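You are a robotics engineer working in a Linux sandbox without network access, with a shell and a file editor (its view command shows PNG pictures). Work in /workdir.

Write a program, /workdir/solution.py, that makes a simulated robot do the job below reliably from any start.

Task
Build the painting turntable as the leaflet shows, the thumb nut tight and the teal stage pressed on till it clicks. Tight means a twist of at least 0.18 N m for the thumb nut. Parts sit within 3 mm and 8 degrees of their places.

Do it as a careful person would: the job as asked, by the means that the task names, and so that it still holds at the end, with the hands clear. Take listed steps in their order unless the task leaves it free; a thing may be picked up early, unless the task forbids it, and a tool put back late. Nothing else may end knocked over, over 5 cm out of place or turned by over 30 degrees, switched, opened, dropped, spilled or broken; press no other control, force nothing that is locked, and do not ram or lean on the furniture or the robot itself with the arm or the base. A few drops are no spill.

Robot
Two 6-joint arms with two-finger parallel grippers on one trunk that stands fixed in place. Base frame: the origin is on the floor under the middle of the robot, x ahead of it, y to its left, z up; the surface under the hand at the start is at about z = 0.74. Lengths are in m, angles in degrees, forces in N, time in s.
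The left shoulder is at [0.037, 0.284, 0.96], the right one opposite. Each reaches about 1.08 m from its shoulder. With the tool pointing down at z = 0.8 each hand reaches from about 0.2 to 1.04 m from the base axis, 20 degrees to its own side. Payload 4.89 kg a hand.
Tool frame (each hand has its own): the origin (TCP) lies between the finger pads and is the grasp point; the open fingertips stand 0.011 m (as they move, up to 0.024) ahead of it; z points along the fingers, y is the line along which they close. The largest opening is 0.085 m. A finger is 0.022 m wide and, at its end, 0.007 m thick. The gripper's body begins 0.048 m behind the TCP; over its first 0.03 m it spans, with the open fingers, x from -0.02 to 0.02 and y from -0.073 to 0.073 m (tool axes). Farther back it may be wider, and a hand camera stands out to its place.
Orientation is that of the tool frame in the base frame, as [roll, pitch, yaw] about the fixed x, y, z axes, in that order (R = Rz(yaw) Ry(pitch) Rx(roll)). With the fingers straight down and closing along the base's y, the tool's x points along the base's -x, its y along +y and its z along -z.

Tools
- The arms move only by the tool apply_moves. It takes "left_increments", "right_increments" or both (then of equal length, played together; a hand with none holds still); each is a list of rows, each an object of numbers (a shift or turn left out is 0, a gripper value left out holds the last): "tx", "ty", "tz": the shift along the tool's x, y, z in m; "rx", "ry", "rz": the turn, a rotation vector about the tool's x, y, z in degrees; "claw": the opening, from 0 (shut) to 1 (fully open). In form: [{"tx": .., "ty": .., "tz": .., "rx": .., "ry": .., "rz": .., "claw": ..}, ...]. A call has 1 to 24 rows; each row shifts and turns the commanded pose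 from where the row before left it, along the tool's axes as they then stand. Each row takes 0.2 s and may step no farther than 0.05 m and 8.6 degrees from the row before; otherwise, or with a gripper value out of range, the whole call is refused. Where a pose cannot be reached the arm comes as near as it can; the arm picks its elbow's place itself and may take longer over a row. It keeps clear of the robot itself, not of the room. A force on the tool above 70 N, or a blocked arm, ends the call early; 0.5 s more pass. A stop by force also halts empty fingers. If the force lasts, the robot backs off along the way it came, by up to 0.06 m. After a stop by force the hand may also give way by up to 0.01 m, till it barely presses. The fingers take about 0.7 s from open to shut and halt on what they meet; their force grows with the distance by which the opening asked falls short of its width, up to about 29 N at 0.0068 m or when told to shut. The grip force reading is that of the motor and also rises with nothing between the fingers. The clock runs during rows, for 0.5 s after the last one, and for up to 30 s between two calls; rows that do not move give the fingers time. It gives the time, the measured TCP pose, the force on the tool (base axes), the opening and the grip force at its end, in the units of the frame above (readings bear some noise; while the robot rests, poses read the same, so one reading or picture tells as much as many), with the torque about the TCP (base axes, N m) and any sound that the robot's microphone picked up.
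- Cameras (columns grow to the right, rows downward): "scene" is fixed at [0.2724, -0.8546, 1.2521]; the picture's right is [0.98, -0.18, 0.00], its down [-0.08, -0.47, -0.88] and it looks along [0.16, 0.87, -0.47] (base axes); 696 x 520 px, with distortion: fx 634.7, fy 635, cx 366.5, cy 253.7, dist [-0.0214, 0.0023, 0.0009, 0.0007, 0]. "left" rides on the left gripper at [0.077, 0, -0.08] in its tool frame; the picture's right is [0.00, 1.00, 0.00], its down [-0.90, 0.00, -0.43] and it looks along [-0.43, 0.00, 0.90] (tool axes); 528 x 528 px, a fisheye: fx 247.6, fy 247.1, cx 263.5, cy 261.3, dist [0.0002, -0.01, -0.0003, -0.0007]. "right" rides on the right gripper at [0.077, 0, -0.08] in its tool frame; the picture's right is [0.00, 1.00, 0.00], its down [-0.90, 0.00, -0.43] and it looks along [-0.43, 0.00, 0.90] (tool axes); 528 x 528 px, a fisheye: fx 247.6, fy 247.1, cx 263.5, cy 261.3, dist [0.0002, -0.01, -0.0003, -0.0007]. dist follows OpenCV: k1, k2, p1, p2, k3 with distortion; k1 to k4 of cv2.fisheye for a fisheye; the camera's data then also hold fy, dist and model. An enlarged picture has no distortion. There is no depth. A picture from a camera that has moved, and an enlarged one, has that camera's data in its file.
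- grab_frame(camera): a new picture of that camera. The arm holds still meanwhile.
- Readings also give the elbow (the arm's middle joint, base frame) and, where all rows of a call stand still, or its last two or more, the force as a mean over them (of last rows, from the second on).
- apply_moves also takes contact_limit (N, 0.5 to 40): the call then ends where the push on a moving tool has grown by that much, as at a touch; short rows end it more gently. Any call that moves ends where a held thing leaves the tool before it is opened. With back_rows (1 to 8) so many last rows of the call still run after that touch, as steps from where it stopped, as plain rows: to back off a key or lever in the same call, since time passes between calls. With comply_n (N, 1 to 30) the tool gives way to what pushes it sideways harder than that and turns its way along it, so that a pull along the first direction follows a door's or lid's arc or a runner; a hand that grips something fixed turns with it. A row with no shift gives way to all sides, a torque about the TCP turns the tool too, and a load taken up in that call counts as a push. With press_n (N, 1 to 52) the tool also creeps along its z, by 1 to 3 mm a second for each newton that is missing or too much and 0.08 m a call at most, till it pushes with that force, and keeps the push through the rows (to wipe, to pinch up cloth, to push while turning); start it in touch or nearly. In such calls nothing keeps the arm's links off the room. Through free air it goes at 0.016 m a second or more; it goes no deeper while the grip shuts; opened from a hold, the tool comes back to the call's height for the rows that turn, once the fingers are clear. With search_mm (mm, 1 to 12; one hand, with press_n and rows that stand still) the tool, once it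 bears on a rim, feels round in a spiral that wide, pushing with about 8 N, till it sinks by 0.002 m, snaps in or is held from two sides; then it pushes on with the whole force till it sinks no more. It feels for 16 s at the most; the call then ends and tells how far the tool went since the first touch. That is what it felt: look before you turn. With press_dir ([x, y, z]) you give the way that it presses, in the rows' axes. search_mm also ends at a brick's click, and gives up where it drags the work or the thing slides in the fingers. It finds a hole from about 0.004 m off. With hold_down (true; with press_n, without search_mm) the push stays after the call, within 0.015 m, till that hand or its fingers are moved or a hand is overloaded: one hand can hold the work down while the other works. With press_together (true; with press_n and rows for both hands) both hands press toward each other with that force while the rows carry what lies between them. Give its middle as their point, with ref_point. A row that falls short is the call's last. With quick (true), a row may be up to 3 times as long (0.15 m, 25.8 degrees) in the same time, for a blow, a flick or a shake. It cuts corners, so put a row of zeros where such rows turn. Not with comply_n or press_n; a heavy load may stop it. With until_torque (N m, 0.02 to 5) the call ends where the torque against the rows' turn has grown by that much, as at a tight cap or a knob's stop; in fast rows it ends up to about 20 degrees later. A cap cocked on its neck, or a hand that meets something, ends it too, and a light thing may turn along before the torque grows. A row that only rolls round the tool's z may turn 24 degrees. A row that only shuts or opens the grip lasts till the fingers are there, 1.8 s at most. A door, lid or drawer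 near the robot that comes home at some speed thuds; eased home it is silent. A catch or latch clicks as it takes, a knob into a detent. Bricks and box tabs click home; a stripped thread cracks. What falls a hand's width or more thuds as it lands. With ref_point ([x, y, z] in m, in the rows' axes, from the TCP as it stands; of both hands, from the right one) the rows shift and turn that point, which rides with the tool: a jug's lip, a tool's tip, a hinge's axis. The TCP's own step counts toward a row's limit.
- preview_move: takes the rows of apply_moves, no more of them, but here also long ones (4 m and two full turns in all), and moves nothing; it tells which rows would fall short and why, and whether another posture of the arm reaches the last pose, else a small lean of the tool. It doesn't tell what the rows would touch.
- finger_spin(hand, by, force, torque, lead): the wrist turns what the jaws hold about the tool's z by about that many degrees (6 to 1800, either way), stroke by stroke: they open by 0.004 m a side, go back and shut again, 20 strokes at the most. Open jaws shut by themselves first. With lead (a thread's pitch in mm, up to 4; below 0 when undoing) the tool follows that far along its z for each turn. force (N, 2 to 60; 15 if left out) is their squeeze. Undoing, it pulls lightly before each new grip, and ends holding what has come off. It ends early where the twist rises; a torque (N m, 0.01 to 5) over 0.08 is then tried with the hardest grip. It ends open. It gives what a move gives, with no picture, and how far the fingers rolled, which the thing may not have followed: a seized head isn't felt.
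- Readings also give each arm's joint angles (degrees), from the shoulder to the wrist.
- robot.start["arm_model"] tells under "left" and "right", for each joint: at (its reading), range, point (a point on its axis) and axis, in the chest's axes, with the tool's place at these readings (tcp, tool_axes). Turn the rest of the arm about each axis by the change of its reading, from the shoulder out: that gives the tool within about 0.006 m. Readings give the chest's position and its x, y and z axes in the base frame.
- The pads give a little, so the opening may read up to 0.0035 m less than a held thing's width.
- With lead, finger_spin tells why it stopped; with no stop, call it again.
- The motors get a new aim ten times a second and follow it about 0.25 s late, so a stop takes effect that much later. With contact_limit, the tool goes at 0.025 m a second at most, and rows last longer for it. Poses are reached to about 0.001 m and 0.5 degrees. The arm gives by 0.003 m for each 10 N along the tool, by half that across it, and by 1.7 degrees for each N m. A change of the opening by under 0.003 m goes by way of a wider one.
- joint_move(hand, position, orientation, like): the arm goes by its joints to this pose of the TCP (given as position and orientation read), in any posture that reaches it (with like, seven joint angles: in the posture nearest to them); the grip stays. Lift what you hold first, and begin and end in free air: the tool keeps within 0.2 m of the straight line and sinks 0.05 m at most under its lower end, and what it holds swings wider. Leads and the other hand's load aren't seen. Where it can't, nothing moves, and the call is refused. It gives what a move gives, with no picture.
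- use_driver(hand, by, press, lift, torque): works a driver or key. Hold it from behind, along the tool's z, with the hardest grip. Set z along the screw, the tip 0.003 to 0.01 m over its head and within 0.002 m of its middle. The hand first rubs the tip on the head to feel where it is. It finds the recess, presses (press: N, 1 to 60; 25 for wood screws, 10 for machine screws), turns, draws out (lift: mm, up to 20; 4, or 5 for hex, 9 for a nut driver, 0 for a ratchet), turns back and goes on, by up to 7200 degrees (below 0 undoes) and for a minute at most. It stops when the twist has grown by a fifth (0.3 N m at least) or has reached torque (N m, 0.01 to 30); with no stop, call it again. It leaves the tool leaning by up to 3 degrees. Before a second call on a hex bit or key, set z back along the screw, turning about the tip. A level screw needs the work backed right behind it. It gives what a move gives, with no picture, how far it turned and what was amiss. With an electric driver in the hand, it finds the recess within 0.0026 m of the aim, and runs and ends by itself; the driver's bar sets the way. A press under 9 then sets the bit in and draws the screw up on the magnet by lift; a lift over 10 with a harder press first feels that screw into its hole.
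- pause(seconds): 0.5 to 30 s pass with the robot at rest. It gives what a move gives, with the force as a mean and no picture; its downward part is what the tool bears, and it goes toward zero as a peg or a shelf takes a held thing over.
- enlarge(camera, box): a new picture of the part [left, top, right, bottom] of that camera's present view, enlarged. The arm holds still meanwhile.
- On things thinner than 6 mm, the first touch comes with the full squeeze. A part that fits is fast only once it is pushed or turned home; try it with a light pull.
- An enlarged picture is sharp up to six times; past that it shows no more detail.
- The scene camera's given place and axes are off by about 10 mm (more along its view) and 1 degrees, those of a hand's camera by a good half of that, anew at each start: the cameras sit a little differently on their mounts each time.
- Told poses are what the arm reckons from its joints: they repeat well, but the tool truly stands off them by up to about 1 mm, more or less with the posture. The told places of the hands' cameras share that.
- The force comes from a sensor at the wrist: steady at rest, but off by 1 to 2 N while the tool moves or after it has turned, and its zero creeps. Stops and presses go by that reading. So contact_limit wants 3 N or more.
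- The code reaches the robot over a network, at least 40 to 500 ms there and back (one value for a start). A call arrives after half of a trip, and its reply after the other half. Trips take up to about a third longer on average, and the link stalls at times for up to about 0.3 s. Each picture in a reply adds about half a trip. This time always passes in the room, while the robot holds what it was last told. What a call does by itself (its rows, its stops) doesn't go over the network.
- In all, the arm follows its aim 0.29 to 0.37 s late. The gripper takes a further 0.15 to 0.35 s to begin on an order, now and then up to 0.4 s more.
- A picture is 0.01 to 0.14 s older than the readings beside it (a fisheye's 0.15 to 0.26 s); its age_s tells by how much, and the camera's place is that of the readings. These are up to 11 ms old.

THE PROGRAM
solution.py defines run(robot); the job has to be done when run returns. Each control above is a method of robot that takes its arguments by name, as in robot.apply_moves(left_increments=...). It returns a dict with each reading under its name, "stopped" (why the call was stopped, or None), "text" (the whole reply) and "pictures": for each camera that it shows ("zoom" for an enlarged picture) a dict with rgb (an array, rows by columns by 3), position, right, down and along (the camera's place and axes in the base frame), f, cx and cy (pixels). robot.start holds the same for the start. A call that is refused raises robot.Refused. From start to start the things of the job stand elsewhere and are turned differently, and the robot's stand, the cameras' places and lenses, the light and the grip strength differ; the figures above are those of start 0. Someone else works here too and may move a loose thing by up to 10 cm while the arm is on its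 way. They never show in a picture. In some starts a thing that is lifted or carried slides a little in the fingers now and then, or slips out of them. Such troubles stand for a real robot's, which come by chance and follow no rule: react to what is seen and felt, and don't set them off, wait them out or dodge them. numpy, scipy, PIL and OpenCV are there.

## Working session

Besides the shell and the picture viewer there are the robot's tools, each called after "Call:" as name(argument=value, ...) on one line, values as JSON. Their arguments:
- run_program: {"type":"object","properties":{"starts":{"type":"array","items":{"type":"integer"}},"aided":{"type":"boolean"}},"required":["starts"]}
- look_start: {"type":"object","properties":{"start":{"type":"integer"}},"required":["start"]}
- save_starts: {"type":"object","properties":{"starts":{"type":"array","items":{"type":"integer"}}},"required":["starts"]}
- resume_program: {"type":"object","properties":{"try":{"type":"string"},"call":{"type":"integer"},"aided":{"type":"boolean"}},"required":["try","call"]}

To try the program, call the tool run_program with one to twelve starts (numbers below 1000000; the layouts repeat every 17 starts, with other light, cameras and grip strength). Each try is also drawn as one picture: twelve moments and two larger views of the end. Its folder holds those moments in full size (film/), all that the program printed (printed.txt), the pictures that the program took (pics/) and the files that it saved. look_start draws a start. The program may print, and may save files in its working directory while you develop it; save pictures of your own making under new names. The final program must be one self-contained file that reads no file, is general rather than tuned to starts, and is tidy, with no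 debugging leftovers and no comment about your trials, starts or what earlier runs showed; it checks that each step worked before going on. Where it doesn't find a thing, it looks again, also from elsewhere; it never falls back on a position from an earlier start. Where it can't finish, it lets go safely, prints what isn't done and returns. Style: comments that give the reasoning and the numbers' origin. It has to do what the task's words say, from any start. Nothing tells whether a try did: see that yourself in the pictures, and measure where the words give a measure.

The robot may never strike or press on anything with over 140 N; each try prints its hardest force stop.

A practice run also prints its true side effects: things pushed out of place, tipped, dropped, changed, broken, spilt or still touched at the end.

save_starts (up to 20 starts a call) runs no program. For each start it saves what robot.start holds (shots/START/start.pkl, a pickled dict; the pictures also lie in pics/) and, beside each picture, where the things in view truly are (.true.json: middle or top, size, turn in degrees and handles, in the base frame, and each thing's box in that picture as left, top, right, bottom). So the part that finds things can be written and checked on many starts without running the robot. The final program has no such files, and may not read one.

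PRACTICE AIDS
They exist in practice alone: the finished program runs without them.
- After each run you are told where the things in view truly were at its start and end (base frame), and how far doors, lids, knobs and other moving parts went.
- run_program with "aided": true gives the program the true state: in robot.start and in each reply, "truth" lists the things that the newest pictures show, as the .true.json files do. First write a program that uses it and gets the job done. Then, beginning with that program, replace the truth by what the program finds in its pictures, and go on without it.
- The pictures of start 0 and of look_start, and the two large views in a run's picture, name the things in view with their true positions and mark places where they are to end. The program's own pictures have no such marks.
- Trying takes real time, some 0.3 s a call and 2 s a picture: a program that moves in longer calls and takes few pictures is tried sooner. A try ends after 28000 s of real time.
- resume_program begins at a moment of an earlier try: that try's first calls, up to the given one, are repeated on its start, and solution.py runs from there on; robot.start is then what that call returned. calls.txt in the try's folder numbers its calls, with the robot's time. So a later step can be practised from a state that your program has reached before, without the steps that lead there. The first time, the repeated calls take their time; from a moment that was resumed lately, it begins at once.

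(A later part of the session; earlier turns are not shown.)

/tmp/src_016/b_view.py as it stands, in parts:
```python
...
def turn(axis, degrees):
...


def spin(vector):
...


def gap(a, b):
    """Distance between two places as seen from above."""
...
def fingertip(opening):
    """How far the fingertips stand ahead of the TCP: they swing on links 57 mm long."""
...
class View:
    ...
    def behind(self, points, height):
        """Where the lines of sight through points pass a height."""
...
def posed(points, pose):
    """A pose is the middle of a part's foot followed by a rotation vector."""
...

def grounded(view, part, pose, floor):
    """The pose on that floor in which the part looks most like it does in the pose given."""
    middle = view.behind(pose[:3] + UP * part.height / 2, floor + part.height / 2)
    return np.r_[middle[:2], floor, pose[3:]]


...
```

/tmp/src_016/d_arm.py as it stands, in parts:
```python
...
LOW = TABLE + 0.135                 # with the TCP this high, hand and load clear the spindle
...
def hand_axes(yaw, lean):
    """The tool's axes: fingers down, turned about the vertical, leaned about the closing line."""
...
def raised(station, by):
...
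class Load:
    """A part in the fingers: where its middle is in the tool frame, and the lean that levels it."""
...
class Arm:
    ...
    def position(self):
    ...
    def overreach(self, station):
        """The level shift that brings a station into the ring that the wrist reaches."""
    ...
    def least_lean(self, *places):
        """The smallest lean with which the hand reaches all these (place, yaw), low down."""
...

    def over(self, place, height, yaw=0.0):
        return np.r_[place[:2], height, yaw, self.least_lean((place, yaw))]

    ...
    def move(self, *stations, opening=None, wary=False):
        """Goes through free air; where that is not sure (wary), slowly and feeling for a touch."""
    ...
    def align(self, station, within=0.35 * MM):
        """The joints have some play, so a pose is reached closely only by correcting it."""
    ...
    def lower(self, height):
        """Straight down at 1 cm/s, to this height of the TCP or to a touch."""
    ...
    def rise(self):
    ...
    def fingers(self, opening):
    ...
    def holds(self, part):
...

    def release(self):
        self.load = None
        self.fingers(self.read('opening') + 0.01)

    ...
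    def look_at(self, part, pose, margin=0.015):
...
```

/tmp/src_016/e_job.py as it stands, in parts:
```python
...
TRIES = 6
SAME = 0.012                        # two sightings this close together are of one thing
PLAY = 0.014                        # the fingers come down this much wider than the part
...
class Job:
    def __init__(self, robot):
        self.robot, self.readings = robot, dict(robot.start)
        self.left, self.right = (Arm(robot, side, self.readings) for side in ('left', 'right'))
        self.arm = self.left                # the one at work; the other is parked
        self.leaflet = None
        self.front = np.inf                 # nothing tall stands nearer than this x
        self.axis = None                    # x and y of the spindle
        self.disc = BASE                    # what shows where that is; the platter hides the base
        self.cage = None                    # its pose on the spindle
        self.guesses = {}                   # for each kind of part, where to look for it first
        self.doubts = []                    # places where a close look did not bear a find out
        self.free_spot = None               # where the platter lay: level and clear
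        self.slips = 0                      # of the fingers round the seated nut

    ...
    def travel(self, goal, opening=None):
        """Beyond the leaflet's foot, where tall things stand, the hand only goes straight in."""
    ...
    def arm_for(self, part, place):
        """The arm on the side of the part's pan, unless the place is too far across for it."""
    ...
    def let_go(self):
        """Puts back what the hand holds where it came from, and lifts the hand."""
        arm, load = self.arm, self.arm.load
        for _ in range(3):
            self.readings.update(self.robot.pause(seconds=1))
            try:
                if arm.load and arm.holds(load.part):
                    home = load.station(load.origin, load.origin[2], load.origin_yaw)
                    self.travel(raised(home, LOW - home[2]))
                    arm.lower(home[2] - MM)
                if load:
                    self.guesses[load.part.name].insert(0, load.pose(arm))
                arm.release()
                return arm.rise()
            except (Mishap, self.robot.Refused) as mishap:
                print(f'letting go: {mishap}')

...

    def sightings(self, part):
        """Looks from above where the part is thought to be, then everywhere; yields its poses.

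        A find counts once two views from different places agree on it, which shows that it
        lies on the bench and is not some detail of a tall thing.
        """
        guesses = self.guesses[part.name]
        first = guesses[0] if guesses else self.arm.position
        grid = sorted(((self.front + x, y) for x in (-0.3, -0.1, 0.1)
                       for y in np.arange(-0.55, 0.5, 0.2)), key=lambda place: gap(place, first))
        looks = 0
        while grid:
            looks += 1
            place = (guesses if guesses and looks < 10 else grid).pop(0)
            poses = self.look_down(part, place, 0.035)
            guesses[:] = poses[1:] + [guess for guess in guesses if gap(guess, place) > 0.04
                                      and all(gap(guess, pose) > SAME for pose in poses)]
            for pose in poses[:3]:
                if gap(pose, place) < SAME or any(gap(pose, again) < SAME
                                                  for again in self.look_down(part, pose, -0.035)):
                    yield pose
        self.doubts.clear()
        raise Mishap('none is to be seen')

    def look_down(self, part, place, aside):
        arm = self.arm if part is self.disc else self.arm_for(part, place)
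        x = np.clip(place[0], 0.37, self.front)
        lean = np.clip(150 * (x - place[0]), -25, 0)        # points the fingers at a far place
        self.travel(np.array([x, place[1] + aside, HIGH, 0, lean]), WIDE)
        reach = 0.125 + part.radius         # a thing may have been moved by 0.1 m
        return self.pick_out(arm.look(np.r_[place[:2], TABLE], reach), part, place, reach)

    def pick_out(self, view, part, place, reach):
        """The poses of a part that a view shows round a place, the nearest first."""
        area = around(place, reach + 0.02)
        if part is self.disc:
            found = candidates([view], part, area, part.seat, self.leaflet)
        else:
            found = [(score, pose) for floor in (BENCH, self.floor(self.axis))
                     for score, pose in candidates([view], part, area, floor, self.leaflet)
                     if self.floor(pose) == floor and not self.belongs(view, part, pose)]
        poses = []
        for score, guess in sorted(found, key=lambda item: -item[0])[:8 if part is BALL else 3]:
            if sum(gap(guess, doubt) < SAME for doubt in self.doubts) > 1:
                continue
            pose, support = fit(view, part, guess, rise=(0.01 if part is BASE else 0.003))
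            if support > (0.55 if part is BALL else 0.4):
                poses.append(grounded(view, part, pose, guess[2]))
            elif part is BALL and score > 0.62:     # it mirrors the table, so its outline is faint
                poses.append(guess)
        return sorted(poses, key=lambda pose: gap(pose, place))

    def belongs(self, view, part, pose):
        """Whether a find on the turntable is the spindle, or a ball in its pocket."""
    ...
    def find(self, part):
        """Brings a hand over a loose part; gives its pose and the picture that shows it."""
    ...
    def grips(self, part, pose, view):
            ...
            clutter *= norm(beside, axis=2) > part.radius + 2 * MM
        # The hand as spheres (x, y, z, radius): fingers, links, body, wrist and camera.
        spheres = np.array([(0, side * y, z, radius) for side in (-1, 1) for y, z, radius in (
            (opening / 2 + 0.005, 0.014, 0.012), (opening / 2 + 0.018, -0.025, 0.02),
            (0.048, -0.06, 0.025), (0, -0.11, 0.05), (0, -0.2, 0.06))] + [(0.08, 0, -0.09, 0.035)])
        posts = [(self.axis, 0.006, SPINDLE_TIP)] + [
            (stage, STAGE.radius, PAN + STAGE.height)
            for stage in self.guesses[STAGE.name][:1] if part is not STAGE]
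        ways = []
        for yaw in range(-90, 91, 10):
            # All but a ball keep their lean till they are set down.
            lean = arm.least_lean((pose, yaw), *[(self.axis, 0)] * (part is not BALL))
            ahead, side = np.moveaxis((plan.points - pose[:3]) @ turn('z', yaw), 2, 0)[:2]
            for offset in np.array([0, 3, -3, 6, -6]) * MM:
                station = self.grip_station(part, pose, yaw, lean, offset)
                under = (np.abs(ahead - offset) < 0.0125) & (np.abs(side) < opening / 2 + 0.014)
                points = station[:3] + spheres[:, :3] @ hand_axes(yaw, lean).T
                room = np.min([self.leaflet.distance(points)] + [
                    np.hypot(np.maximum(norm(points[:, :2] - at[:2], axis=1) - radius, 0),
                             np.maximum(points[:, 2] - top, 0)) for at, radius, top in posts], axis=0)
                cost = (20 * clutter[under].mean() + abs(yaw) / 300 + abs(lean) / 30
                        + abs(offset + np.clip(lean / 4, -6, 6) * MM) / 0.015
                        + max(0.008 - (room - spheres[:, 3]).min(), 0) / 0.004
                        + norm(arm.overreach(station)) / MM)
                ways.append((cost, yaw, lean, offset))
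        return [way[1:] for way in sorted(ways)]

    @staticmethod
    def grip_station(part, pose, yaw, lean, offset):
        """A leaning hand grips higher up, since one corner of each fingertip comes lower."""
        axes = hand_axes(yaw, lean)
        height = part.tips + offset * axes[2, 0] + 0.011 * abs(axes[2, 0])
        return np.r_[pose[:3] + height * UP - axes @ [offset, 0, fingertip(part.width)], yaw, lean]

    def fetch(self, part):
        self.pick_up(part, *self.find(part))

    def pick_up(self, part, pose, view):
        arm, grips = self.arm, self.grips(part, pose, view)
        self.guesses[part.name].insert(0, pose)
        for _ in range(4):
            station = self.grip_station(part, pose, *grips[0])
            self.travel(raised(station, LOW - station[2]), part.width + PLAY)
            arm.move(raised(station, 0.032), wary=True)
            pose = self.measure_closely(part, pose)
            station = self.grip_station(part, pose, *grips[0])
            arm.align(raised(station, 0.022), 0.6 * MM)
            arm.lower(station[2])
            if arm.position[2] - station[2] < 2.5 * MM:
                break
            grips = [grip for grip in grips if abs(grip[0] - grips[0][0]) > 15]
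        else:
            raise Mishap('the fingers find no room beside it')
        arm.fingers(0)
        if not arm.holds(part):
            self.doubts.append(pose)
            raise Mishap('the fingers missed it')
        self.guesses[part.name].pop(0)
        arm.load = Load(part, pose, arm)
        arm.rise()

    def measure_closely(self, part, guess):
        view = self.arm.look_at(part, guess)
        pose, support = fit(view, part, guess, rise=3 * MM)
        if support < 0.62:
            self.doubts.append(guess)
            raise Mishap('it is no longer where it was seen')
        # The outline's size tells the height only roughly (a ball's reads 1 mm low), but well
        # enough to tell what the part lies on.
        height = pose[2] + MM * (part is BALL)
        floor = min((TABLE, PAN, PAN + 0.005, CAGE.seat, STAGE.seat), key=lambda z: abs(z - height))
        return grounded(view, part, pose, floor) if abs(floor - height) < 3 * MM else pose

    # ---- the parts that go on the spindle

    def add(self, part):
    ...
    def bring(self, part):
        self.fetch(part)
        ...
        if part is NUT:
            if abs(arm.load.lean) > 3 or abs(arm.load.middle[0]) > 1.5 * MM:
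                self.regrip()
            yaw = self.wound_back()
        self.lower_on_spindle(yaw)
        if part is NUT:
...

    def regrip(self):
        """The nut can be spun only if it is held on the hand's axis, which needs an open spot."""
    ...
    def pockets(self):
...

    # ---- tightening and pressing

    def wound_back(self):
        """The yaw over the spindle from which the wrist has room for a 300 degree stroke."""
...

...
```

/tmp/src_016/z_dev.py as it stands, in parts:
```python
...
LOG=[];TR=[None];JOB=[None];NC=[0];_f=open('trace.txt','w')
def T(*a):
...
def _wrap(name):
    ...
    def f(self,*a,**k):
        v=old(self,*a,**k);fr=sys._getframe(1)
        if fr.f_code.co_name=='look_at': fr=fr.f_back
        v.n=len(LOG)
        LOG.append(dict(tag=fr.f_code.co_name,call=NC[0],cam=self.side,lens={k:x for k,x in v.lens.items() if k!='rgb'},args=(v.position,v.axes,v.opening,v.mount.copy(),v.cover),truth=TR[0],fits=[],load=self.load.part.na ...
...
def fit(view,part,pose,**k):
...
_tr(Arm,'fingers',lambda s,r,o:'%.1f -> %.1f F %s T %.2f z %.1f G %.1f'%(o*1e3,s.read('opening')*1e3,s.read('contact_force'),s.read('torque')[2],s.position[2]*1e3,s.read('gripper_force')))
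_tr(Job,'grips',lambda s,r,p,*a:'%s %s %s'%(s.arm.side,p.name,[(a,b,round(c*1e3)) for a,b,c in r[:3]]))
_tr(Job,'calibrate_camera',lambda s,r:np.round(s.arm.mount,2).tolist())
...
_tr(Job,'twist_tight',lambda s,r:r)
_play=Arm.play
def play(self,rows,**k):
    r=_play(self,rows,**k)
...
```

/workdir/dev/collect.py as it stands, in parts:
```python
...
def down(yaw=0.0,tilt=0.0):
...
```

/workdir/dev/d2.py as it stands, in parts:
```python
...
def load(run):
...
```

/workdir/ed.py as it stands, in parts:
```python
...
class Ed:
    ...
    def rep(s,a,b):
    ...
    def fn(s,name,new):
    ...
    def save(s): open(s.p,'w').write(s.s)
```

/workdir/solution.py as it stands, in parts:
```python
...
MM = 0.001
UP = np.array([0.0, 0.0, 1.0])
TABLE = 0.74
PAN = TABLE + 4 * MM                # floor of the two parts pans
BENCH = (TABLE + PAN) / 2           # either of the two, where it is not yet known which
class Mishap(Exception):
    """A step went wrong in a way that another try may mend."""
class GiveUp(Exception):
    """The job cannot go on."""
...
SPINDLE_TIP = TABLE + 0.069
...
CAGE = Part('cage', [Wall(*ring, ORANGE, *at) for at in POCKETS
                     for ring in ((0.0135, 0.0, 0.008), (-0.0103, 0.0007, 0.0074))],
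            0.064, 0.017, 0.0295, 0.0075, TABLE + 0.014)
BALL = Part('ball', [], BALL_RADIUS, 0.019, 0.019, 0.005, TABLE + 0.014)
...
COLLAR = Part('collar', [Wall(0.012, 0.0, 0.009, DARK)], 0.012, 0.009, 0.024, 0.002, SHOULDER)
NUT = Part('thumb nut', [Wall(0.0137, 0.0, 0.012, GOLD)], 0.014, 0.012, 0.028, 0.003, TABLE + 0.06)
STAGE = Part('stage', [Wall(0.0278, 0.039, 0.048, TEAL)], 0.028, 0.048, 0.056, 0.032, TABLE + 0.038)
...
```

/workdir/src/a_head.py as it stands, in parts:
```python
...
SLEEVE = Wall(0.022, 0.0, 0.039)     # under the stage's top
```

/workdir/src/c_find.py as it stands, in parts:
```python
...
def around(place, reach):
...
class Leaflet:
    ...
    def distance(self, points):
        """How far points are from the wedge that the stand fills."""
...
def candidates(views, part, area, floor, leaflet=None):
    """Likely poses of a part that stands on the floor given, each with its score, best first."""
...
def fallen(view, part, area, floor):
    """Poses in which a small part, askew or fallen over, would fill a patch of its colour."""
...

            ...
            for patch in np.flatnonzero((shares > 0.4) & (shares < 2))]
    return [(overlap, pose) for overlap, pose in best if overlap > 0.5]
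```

```bash
cd /workdir; python3 - <<'EOF'
from ed import Ed
Ed('b_view.py').rep('''def grounded(''','''def fit_loose(view, part, guess):
    """Fit a loose part. A wide one may lie askew, on a pan's rim or on another part."""
    pose, support = fit(view, part, guess, rise=3 * MM)
    if part.radius > 0.05:
        askew = fit(view, part, pose, rise=0.01, tilt=6)
        if askew[1] > support + 0.1:
            return askew
    return pose, support


def grounded(''').save()
Ed('c_find.py').rep("return [(overlap, pose) for overlap, pose in best if overlap > 0.5]","return [pose for overlap, pose in best if overlap > 0.8]").save()
e=Ed('e_job.py')
e.rep("""        self.doubts = []                    # places where a close look did not bear a find out
""","""        self.visits = []                    # places to which a hand went down and got nothing
        self.upset = set()                  # parts that left the fingers unplanned
""")
e.rep("""                    self.guesses[load.part.name].insert(0, load.pose(arm))
""","""                    self.guesses[load.part.name].insert(0, load.pose(arm))
                    self.upset.add(load.part.name)
""")
e.fn('sightings','''
    def sightings(self, part):
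        """Looks from above where the part is thought to be, then everywhere; yields its poses.

        A find counts once two views from different places agree on it, which shows that it
        lies on the bench and is not some detail of a tall thing.
        """
        guesses = self.guesses[part.name]
        first = guesses[0] if guesses else self.arm.position
        grid = sorted(((self.front + x, y) for x in (-0.3, -0.1, 0.1)
                       for y in np.arange(-0.55, 0.5, 0.2)), key=lambda place: gap(place, first))
        grid += [(x - 0.05, y + 0.1) for x, y in grid]
        looks = 0
        while grid:
            looks += 1
            place = (guesses if guesses and looks < 10 else grid).pop(0)
            poses = self.look_down(part, place, 0.035)
            guesses[:] = poses[1:] + [guess for guess in guesses if gap(guess, place) > 0.04
                                      and all(gap(guess, pose) > SAME for pose in poses)]
            for pose in [pose for pose in poses if self.visited(pose) < 3][:3]:
                if gap(pose, place) < SAME or any(gap(pose, again) < SAME
                                                  for again in self.look_down(part, pose, -0.035)):
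                    yield pose
        raise GiveUp(f'no {part.name} is to be found within reach')

    def visited(self, place):
        return sum(gap(place, visit) < SAME for visit in self.visits)
''')
e.fn('pick_out','''
    def pick_out(self, view, part, place, reach):
        """The poses of a part that a view shows round a place, the nearest first."""
        area = around(place, reach + 0.02)
        floors = [part.seat] if part is self.disc else [BENCH, self.floor(self.axis)]
        found = [(score, pose) for floor in floors
                 for score, pose in candidates([view], part, area, floor, self.leaflet)
                 if part is self.disc or self.loose(view, part, pose, floor)]
        poses = []
        for score, guess in sorted(found, key=lambda item: -item[0])[:8 if part is BALL else 3]:
            pose, support = fit_loose(view, part, guess)
            if support > (0.55 if part is BALL else 0.45):
                poses.append(pose if part.radius > 0.05 else grounded(view, part, pose, guess[2]))
            elif part is BALL and score > 0.62:     # it mirrors the table, so its outline is faint
                poses.append(guess)
        if part.name in self.upset and part in (COLLAR, NUT, STAGE):
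            if not poses or self.visited(poses[0]) > 1:
                poses = [pose for floor in floors for pose in fallen(view, part, area, floor)
                         if self.loose(view, part, pose, floor)] or poses
        return sorted(poses, key=lambda pose: gap(pose, place))
''')
e.fn('belongs','''
    def loose(self, view, part, pose, floor):
        """Whether a find lies on this floor and is neither the spindle nor a ball in its pocket."""
        height = floor + part.height / 2
        known = [*view.behind(np.linspace([*self.axis, height], [*self.axis, SPINDLE_TIP]), height),
                 *(self.pockets() if part is BALL else [])]
        return self.floor(pose) == floor and min(gap(pose, place) for place in known) > 0.008
''')
e.fn('find','''
    def fetch(self, part):
        """Finds a loose part and takes it in the hand."""
        guesses = self.guesses[part.name]
        for guess in self.sightings(part):
            self.visits.append(guess)
            guesses.insert(0, guess)
            arm = self.arm_for(part, guess)
            self.travel(arm.over(guess, LOW), part.width + PLAY)
            view = arm.look_at(part, guess, 0.04 if part.radius < 0.05 else 0.02)
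            for pose in self.pick_out(view, part, guess, part.radius + 0.03)[:1]:
                if part.radius < 0.05 and pose[3:].any():
                    self.stand_up(part, pose)
                    continue
                self.pick_up(part, pose, view)
                for places in (guesses, self.visits):
                    places[:] = [place for place in places if gap(place, guess) > SAME]
                return
''')
e.rep('''    def fetch(self, part):
        self.pick_up(part, *self.find(part))

''','')
e.fn('pick_up','''
    def pick_up(self, part, pose, view):
        arm, grips = self.arm, self.grips(part, pose, view)
        # A grip that has failed here once is not tried again.
        for grip in grips[max(self.visited(pose) - 1, 0):][:3]:
            station = self.grip_station(part, pose, *grip)
            self.travel(raised(station, LOW - station[2]), part.width + PLAY)
            arm.move(raised(station, 0.032), wary=True)
            pose = self.measure_closely(part, pose)
            station = self.grip_station(part, pose, *grip)
            arm.align(raised(station, 0.022), 0.6 * MM)
            arm.lower(station[2])
            if arm.position[2] - station[2] < 2.5 * MM:
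                return arm.take(part, pose)
        raise Mishap('the fingers find no room beside it')

    def stand_up(self, part, pose):
        """Tips a fallen part toward upright, by 65 degrees at most; it falls the rest of the way.

        The hand can lean 20 degrees with its camera down and 45 with its camera up.
        """
        arm, share = self.arm, min(norm(pose[3:]) / 65, 1)
        yaw = np.clip(np.degrees(np.arctan2(pose[3], -pose[4])), *arm.yaw_range(pose))
        held = part._replace(width=2 * SLEEVE.radius) if part is STAGE else part
        point = posed(UP * min(part.height / 2, 0.012), pose)
        station = np.r_[point - hand_axes(yaw, -20 * share)[:, 2] * (fingertip(held.width) - 4 * MM),
                        yaw, -20 * share]
        self.travel(raised(station, LOW - station[2]), part.width + PLAY)
        arm.align(raised(station, 0.04), MM)
        arm.lower(station[2])
        arm.take(held, pose)
        arm.load.lean = 45 * share
        self.set_aside(-90)
''')
e.fn('regrip','''
    def set_aside(self, yaw):
        """Sets the part in the hand down where there is room to grip it anew."""
        arm, part = self.arm, self.arm.load.part
        station = arm.load.station(self.free_spot, self.free_spot[2], yaw)
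        self.travel(raised(station, LOW - station[2]))
        arm.move(raised(station, 0.025), wary=True)
        arm.lower(station[2] - MM)
        self.guesses[part.name].insert(0, arm.load.pose(arm))
        arm.release()
        arm.fingers(2 * part.radius + PLAY)
''')
e.rep("""            if abs(arm.load.lean) > 3 or abs(arm.load.middle[0]) > 1.5 * MM:
                self.regrip()
            yaw = self.wound_back()
""","""            if abs(arm.load.lean) > 3:      # the wrist can spin it only with the hand upright
                self.set_aside(0)
                self.fetch(NUT)
                arm = self.arm
            yaw = arm.yaw_range(self.axis)[1]
""")
e.fn('wound_back','')
e.rep("    # ---- tightening and pressing\n","    # ---- tightening and pressing\n")
e.rep("yaw = self.wound_back()","yaw = arm.yaw_range(self.axis)[1]")
e.fn('measure_closely','''
    def measure_closely(self, part, guess):
        view = self.arm.look_at(part, guess)
        pose, support = fit_loose(view, part, guess)
        if support < (0.62 if part.radius < 0.05 else 0.5):
            raise Mishap('it is no longer where it was seen')
        # A small outline's size tells the height only roughly (a ball's reads 1 mm low), but well
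        # enough to tell what the part lies on.
        height = pose[2] + MM * (part is BALL)
        floor = min((TABLE, PAN, PAN + 0.005, CAGE.seat, STAGE.seat), key=lambda z: abs(z - height))
        if part.radius < 0.05 and abs(floor - height) < 3 * MM:
            return grounded(view, part, pose, floor)
        return pose
''')
a=e.s.index("        ways = []\n");b=e.s.index("    @staticmethod")
e.s=e.s[:a]+'''        ways = []
        for yaw in range(-90, 91, 10):
            # All but a ball keep their lean till they are set down. To a part that lies askew
            # the hand leans along, and closes where that part is level.
            askew = np.degrees(spin(pose[3:]) @ UP @ turn('z', yaw))
            lean = arm.least_lean((pose, yaw), *[(self.axis, 0)] * (part is not BALL)) + askew[0]
            ahead, side = np.moveaxis((plan.points - pose[:3]) @ turn('z', yaw), 2, 0)[:2]
            for offset in np.array([0, 3, -3, 6, -6]) * MM:
                station = self.grip_station(part, pose, yaw, lean, offset)
                under = (np.abs(ahead - offset) < 0.0125) & (np.abs(side) < opening / 2 + 0.014)
                points = station[:3] + spheres[:, :3] @ hand_axes(yaw, lean).T
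                room = np.min([self.leaflet.distance(points)] + [
                    np.hypot(np.maximum(norm(points[:, :2] - at[:2], axis=1) - radius, 0),
                             np.maximum(points[:, 2] - top, 0)) for at, radius, top in posts], axis=0)
                shallow = (0.011 + offset * np.sign(lean)) * np.sin(np.radians(abs(lean))) > 3.2 * MM
                cost = (20 * clutter[under].mean() + abs(yaw) / 300 + abs(lean) / 30 + 5 * shallow
                        + abs(offset + np.clip(lean / 4, -6, 6) * MM) / 0.015 + abs(askew[1]) / 3
                        + max(0.008 - (room - spheres[:, 3]).min(), 0) / 0.004
                        + norm(arm.overreach(station)) / MM)
                ways.append((cost, yaw, lean, offset))
        distinct = []
        for _, *grip in sorted(ways):
            if all(abs(grip[0] - other[0]) > 15 for other in distinct):
                distinct.append(grip)
        return distinct

'''+e.s[b:]
e.fn('grip_station','''
    def grip_station(part, pose, yaw, lean, offset):
        """A leaning hand grips higher up, since one corner of each fingertip comes lower."""
        axes, up = hand_axes(yaw, lean), spin(pose[3:]) @ UP
        height = part.tips + offset * up @ axes[:, 0] + 0.011 * abs(up @ axes[:, 0])
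        return np.r_[pose[:3] + height * up - axes @ [offset, 0, fingertip(part.width)], yaw, lean]
''')
e.save()
Ed('d_arm.py').rep('''    def over(self''','''    def yaw_range(self, place):
        """The yaws that the wrist allows; the forearm's plane passes 0.134 m beside the shoulder."""
        out = place[:2] - self.shoulder
        plane = np.degrees(np.arctan2(out[1], out[0]) + self.sign * np.arcsin(0.134 / norm(out)))
        return plane - 152, plane + 152

    def over(self''').rep('''    def release(self''','''    def take(self, part, pose):
        self.fingers(0)
        if not self.holds(part):
            raise Mishap('the fingers missed it')
        self.load = Load(part, pose, self)
        self.rise()

    def release(self''').save()
Ed('z_dev.py').rep("""fr=sys._getframe(1)
    LOG[view.n]""","""fr=sys._getframe(1)
    if fr.f_code.co_name=='fit_loose': fr=fr.f_back
    LOG[view.n]""").rep("[(a,b,round(c*1e3))","[(a,round(b),round(c*1e3))").rep("_play=Arm.play\n","""_su=Job.stand_up
def su(s,p,q): T('stand_up',p.name,q[:3]*1e3,q[3:]);return _su(s,p,q)
Job.stand_up=su
_play=Arm.play
""").save()
EOF
grep -n "doubts\|belongs\|self.find\|regrip\|wound_back" src/*.py; ./build.sh; python3 -m pyflakes solution.py 2>&1 | head; grep -n -B3 -A3 "tightening and pressing" src/e_job.py
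```

```text
1407 solution.py
python3.13: No module named pyflakes
492-        arm.release()
493-        arm.rise()
494-
495:    # ---- tightening and pressing
496-
497-    def tighten_nut(self):
498-        if not any(self.attempt(NUT.name, self.run_nut_down) for _ in range(TRIES)):
```

```bash
cd /workdir && cat build.sh && wc -l src/*.py && cat src/a_head.py src/b_view.py
```

```text
#!/bin/bash
cd /workdir
if [ "$1" = final ]; then cat src/[a-y]_*.py > solution.py; else cat src/[a-z]_*.py > solution.py; fi
python3 -m py_compile solution.py && wc -l solution.py
   67 src/a_head.py
  253 src/b_view.py
  225 src/c_find.py
  197 src/d_arm.py
  582 src/e_job.py
   83 src/z_dev.py
 1407 total
"""Build the painting turntable: cage, six balls, platter, collar, thumb nut, stage.

Every part is round and of known size, so it is found by ring-shaped filters in pictures
flattened onto the table, and measured by fitting its outline in close pictures of the hand
cameras. Those are first calibrated on the circles of the base. Lengths are in m, angles in
degrees, all in the robot's base frame unless said otherwise.
"""
from collections import namedtuple

import cv2
import numpy as np
from numpy.linalg import norm
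from scipy import ndimage
from scipy.optimize import least_squares
from scipy.spatial.transform import Rotation

MM = 0.001
UP = np.array([0.0, 0.0, 1.0])
TABLE = 0.74
PAN = TABLE + 4 * MM                # floor of the two parts pans
BENCH = (TABLE + PAN) / 2           # either of the two, where it is not yet known which


class Mishap(Exception):
    """A step went wrong in a way that another try may mend."""


class GiveUp(Exception):
    """The job cannot go on."""


# ------------------------------------------------------------------------------------------
# The parts. Sizes were measured with the gripper and in calibrated pictures.
# ------------------------------------------------------------------------------------------

# A round wall of a part: radius (below 0 for a hole), height of its foot and its top, the
# mix of red, green and blue that is higher on the part than beside it (None where that may
# go either way), and its middle.
Wall = namedtuple('Wall', 'radius foot top mix x y', defaults=(None, 0.0, 0.0))
# width: what the fingers grip; tips: height of the fingertips over the part's foot; seat: height
# of that foot in the finished turntable.
Part = namedtuple('Part', 'name walls radius height width tips seat')

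DARK = (-1 / 3, -1 / 3, -1 / 3)
ORANGE = (0.7, 0.0, -0.7)
GOLD = (0.4, 0.4, -0.8)
TEAL = (-0.8, 0.4, 0.4)

SHOULDER = TABLE + 0.0505           # where the 12 mm spindle steps down to its M8 thread
SPINDLE_TIP = TABLE + 0.069
PITCH = 1.25 * MM
BALL_RADIUS = 9.5 * MM
RACE = 50 * MM                      # radius of the circle on which the balls run
POCKETS = [(RACE * np.cos(a), RACE * np.sin(a)) for a in np.radians(np.arange(0, 360, 60))]

BASE = Part('base', [Wall(0.0409, 0.014, 0.014, DARK), Wall(-0.059, 0.014, 0.014, DARK),
                     Wall(0.075, 0.0057, 0.0128, DARK)], 0.075, 0.014, None, None, TABLE)
CAGE = Part('cage', [Wall(*ring, ORANGE, *at) for at in POCKETS
                     for ring in ((0.0135, 0.0, 0.008), (-0.0103, 0.0007, 0.0074))],
            0.064, 0.017, 0.0295, 0.0075, TABLE + 0.014)
BALL = Part('ball', [], BALL_RADIUS, 0.019, 0.019, 0.005, TABLE + 0.014)
PLATTER = Part('platter', [Wall(0.07497, 0.002, 0.005)], 0.075, 0.017, 0.032, 0.0065, TABLE + 0.033)
COLLAR = Part('collar', [Wall(0.012, 0.0, 0.009, DARK)], 0.012, 0.009, 0.024, 0.002, SHOULDER)
NUT = Part('thumb nut', [Wall(0.0137, 0.0, 0.012, GOLD)], 0.014, 0.012, 0.028, 0.003, TABLE + 0.06)
STAGE = Part('stage', [Wall(0.0278, 0.039, 0.048, TEAL)], 0.028, 0.048, 0.056, 0.032, TABLE + 0.038)
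SLEEVE = Wall(0.022, 0.0, 0.039)     # under the stage's top


# ------------------------------------------------------------------------------------------
# Pictures and outline fits
# ------------------------------------------------------------------------------------------

# The hand camera's nominal place and axes (right, down, along) in the tool frame.
CAMERA_AT = np.array([0.077, 0.0, -0.08])
CAMERA_AXES = np.array([[0, 1, 0], [-0.90259, 0, -0.43051], [-0.43051, 0, 0.90259]])


def turn(axis, degrees):
    return Rotation.from_euler(axis, degrees, degrees=True).as_matrix()


def spin(vector):
    return Rotation.from_rotvec(vector, degrees=True).as_matrix()


def gap(a, b):
    """Distance between two places as seen from above."""
    return float(np.hypot(a[0] - b[0], a[1] - b[1]))


def fingertip(opening):
    """How far the fingertips stand ahead of the TCP: they swing on links 57 mm long."""
    return 0.0245 - 0.05715 + np.sqrt(0.05715 ** 2 - (opening / 2 - 0.005) ** 2)


def pixels(lens, v):
    """Where points, given in a camera's axes, lie in its picture."""
    if lens.get('model') == 'fisheye':
        off = np.hypot(v[..., 0], v[..., 1]) + 1e-9
        angle = np.arctan2(off, v[..., 2])
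        scale = angle * np.polyval([*lens['dist'][::-1], 1], np.minimum(angle, 1.3) ** 2) / off
    else:
        scale = 1 / np.maximum(v[..., 2], 1e-3)
    return (v[..., :2] * scale[..., None] * [lens['f'], lens.get('fy', lens['f'])]
            + [lens['cx'], lens['cy']])


class View:
    """A hand camera's picture with the tool pose it was taken from.

    mount is the camera's error on the hand (shift in mm, turn in degrees). The array is the
    arm's own, so a calibration also corrects the pictures taken before it. cover is the middle
    and the radius of a part in the hand.
    """

    def __init__(self, picture, position, axes, opening, mount, cover=None):
        self.lens, self.cover = picture, cover
        self.rgb = cv2.GaussianBlur(np.asarray(picture['rgb'], np.float32), (0, 0), 0.7)
        self.position, self.axes, self.opening, self.mount = position, axes, opening, mount
        # The lighter things in a picture are the table and the pans, which are nearly grey.
        some = self.rgb[::6, ::6].reshape(-1, 3) + 1
        self.typical = np.median(some[some.min(1) >= np.percentile(some.min(1), 60)], axis=0)

    @property
    def eye(self):
        return self.position + self.axes @ (CAMERA_AT + self.mount[:3] * MM)

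    def rays(self, points):
        return (points - self.eye) @ (self.axes @ spin(self.mount[3:]) @ CAMERA_AXES.T)

    def project(self, points):
        return pixels(self.lens, self.rays(points))

    def behind(self, points, height):
        """Where the lines of sight through points pass a height."""
        ray = points - self.eye
        return self.eye + ray * (height - self.eye[2]) / ray[..., 2:]

    def sample(self, points, image=None):
        """The picture, or an image made from it, at a two-dimensional array of points."""
        return cv2.remap(self.rgb if image is None else image,
                         self.project(points).astype(np.float32), None,
                         cv2.INTER_LINEAR, borderMode=cv2.BORDER_REPLICATE)

    def shows(self, points, margin=1.5 * MM):
        """Which points are in the picture and not behind the fingers or what they hold."""
        v = self.rays(points)
        at = pixels(self.lens, v)
        seen = ((at > 2) & (at < np.array(self.rgb.shape[1::-1]) - 3)).all(-1)
        seen &= v[..., 2] > 0.5 * norm(v, axis=-1)    # the lens ends at 60 degrees
        eye = CAMERA_AT + self.mount[:3] * MM
        ray = (points - self.position) @ self.axes - eye
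        for x in (0.02, 0.0115, 0.0, -0.0115):                  # slices through the gripper
            share = (x - eye[0]) / np.minimum(ray[..., 0], -1e-6)
            out = np.abs(eye[1] + share * ray[..., 1]) - self.opening / 2
            back = fingertip(self.opening) - eye[2] - share * ray[..., 2]
            finger = (back > -margin) & (out > -margin) & (out < 0.017 + margin) & (x < 0.02)
            inner = np.interp(back, (0.036, 0.065, 0.066), (0, -self.opening / 3, -1))
            links = (back > 0.036) & (out > inner - margin) & (out < back + 0.005)
            seen &= ~((share < 1.02) & (finger | links))
        if self.cover:
            middle, radius = self.cover
            beside = norm(self.behind(points, middle[2]) - middle, axis=-1) > radius + 3 * MM
            seen &= beside | (points[..., 2] > middle[2] - 0.02)
        return seen


def posed(points, pose):
    """A pose is the middle of a part's foot followed by a rotation vector."""
    return points @ spin(pose[3:]).T + pose[:3]


def outline(part, eye):
    """The part's outline seen from eye, all in its own axes: points, outward normals, mixes."""
    if part is BALL:
        along = eye - BALL_RADIUS * UP
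        sine = BALL_RADIUS / norm(along)
        along /= norm(along)
        across = np.linalg.svd(along[None])[2][1:]
        a = np.linspace(0, 2 * np.pi, 48, endpoint=False)
        normals = np.c_[np.cos(a), np.sin(a)] @ across * np.sqrt(1 - sine ** 2) + sine * along
        return BALL_RADIUS * (UP + normals), normals, np.zeros((len(a), 3))
    pieces = []
    for wall in part.walls:
        count = int(np.clip(abs(wall.radius) * 8000 / len(part.walls), 16, 120))
        a = np.linspace(0, 2 * np.pi, count, endpoint=False)
        normals = np.c_[np.cos(a), np.sin(a), 0 * a]
        points = normals * wall.radius + [wall.x, wall.y, 0]
        # A wall that faces the camera ends at its foot, one that faces away at its top.
        facing = ((eye - points) * normals).sum(1) > 0
        points[:, 2] = np.where(facing, wall.foot, wall.top)
        pieces.append((points, normals, np.tile(wall.mix or (0, 0, 0), (count, 1))))
        if part.radius < 0.05:              # seen close up, the near top edge shows as well
            top = np.c_[points[facing, :2], np.full(facing.sum(), wall.top)]
            pieces.append((top[::2], normals[facing][::2], 0 * top[::2]))
    return [np.concatenate(piece) for piece in zip(*pieces)]


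class Outline:
    """What a view shows of a part's outline if the part has the pose given."""

    def __init__(self, view, part, pose):
        axes = spin(pose[3:])
        local, normals, mixes = outline(part, (view.eye - pose[:3]) @ axes)
        seen = view.shows(posed(local, pose))
        self.hidden = seen.mean() < 0.25
        seen |= self.hidden
        self.view, self.pose, self.local, self.mixes = view, pose, local[seen], mixes[seen]
        self.points, self.normals = posed(self.local, pose), normals[seen] @ axes.T
        sight = self.points - view.eye
        self.along = np.cross(self.normals, sight if part is BALL else axes[:, 2])
        self.along /= norm(self.along, axis=1, keepdims=True)
        self.pixel = norm(sight, axis=1).mean() / view.lens['f']

    def strength(self, fall):
        """Edge strength from the fall of colour outward; the outline's points come first."""
        return np.where(self.mixes.any(1)[:, None], (fall * self.mixes[:, None]).sum(2),
                        norm(fall, axis=2) / np.sqrt(3))

    def vote(self, reach, rise):
        """The pose, within reach sideways and rise in height, that puts most points on edges."""
        step = max(0.35 * MM, self.pixel)
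        sight = self.points.mean(0) - self.view.eye
        x, y, z = np.meshgrid(*[np.arange(-reach, reach, step)] * 2,
                              np.linspace(-rise, rise, 1 + 2 * int(np.ceil(rise / 0.003))))
        shifts = np.c_[x.flat, y.flat, 0 * z.ravel()] + np.outer(z, sight / sight[2])
        inside, outside = (self.view.sample((self.points + k * self.normals)[:, None] + shifts)
                           for k in (-step, step))
        votes = np.tanh(self.strength(inside - outside) / 8).sum(0)
        return self.pose + np.r_[shifts[votes.argmax()], 0, 0, 0]

    def find_edges(self, reach):
        """Takes the strongest edge across each point, within reach of it."""
        half = int(max(reach / self.pixel, 1.5) * 2) + 1
        steps = np.arange(-half - 3, half + 4) * self.pixel / 2
        lines = self.points[:, None] + steps[:, None] * self.normals[:, None]
        # Lines side by side are averaged against the camera's grain.
        colours = np.mean([self.view.sample(lines + k * self.pixel * self.along[:, None])
                           for k in (-2, -1, 0, 1, 2)], axis=0)
        strength = self.strength(-2 * ndimage.gaussian_filter1d(colours, 1.4, axis=1, order=1))
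        best = strength[:, 3:-3].argmax(1) + 3
        before, peak, after = (strength[np.arange(len(best)), best + k] for k in (-1, 0, 1))
        self.found = (peak > 1.2) & (peak > before) & (peak > after)    # grey levels a pixel
        self.found &= not self.hidden
        shift = (before - after) / np.minimum(2 * (before - 2 * peak + after), -1e-6)
        offset = steps[best] + np.clip(shift, -1, 1) * self.pixel / 2
        self.edges = self.view.project(self.points + offset[:, None] * self.normals)
        tangent = self.view.project(self.points + MM * self.along) - self.view.project(self.points)
        # Across the edge in the picture, scaled so that misses come out in mm.
        self.across = tangent[:, ::-1] * [1, -1] / ((tangent ** 2).sum(1, keepdims=True) + 1e-9)
        return self

    def misses(self, pose):
        here = self.view.project(posed(self.local, pose))
        return ((self.edges - here) * self.across).sum(1)[self.found]

    def support(self, pose):
        """The share of the visible outline that has an edge within 0.4 mm."""
        return (np.abs(self.misses(pose)) < 0.4).sum() / len(self.found)


def fit(view, part, pose, reach=5 * MM, rise=0.0, tilt=0.0):
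    """Fit a part's outline to a view; gives its pose and the support that the picture lends it.

    The guess may be off by about reach sideways, by rise in height and by tilt degrees.
    """
    start, windows = np.array(pose, float), [reach, reach, reach / 2, MM, 0.7 * MM]
    if part.radius < 0.05:                  # small parts have other edges close to the outline
        start, windows = Outline(view, part, start).vote(reach, rise), [0.7 * MM, 0.6 * MM]
    free = np.diag([reach, reach, rise, tilt, tilt, 5.0 * (part is CAGE)])
    free = free[free.any(1)]
    change = np.zeros(len(free))
    for window in windows:
        edges = Outline(view, part, start + change @ free).find_edges(window)

        def errors(x):
            # Cauchy's loss, so that stray edges count for little.
            misses = edges.misses(start + x @ free) / (window / MM / 5)
            return np.r_[np.sign(misses) * np.sqrt(np.log1p(misses ** 2)), x / 2]

        change = least_squares(errors, change, max_nfev=20).x
    return start + change @ free, edges.support(start + change @ free)


def fit_loose(view, part, guess):
    """Fit a loose part. A wide one may lie askew, on a pan's rim or on another part."""
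    pose, support = fit(view, part, guess, rise=3 * MM)
    if part.radius > 0.05:
        askew = fit(view, part, pose, rise=0.01, tilt=6)
        if askew[1] > support + 0.1:
            return askew
    return pose, support


def grounded(view, part, pose, floor):
    """The pose on that floor in which the part looks most like it does in the pose given."""
    middle = view.behind(pose[:3] + UP * part.height / 2, floor + part.height / 2)
    return np.r_[middle[:2], floor, pose[3:]]


def calibrate(views, poses):
    """Fit the camera's mount, with the base's place, to the base's circles in all views.

    poses are where each view, still uncalibrated, shows the base.
    """
    mount, pose = views[0].mount, np.r_[np.mean(poses, axis=0)[:2], TABLE, 0, 0, 0]
    x = np.r_[mount, pose[:2] / MM]
    for window in (2 * MM, 2 * MM, 1 * MM):
        edges = [Outline(view, BASE, at).find_edges(window) for view, at in zip(views, poses)]

        def errors(x):
            mount[:], pose[:2] = x[:6], x[6:] * MM
            return np.concatenate([e.misses(pose) for e in edges] + [x[:6] / 100])

        for loss in ('soft_l1', 'cauchy'):
            x = least_squares(errors, x, loss=loss, f_scale=window / MM / 8, max_nfev=40).x
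        errors(x)
        poses = [pose.copy()] * len(views)
    return pose, np.mean([e.support(pose) for e in edges])
```

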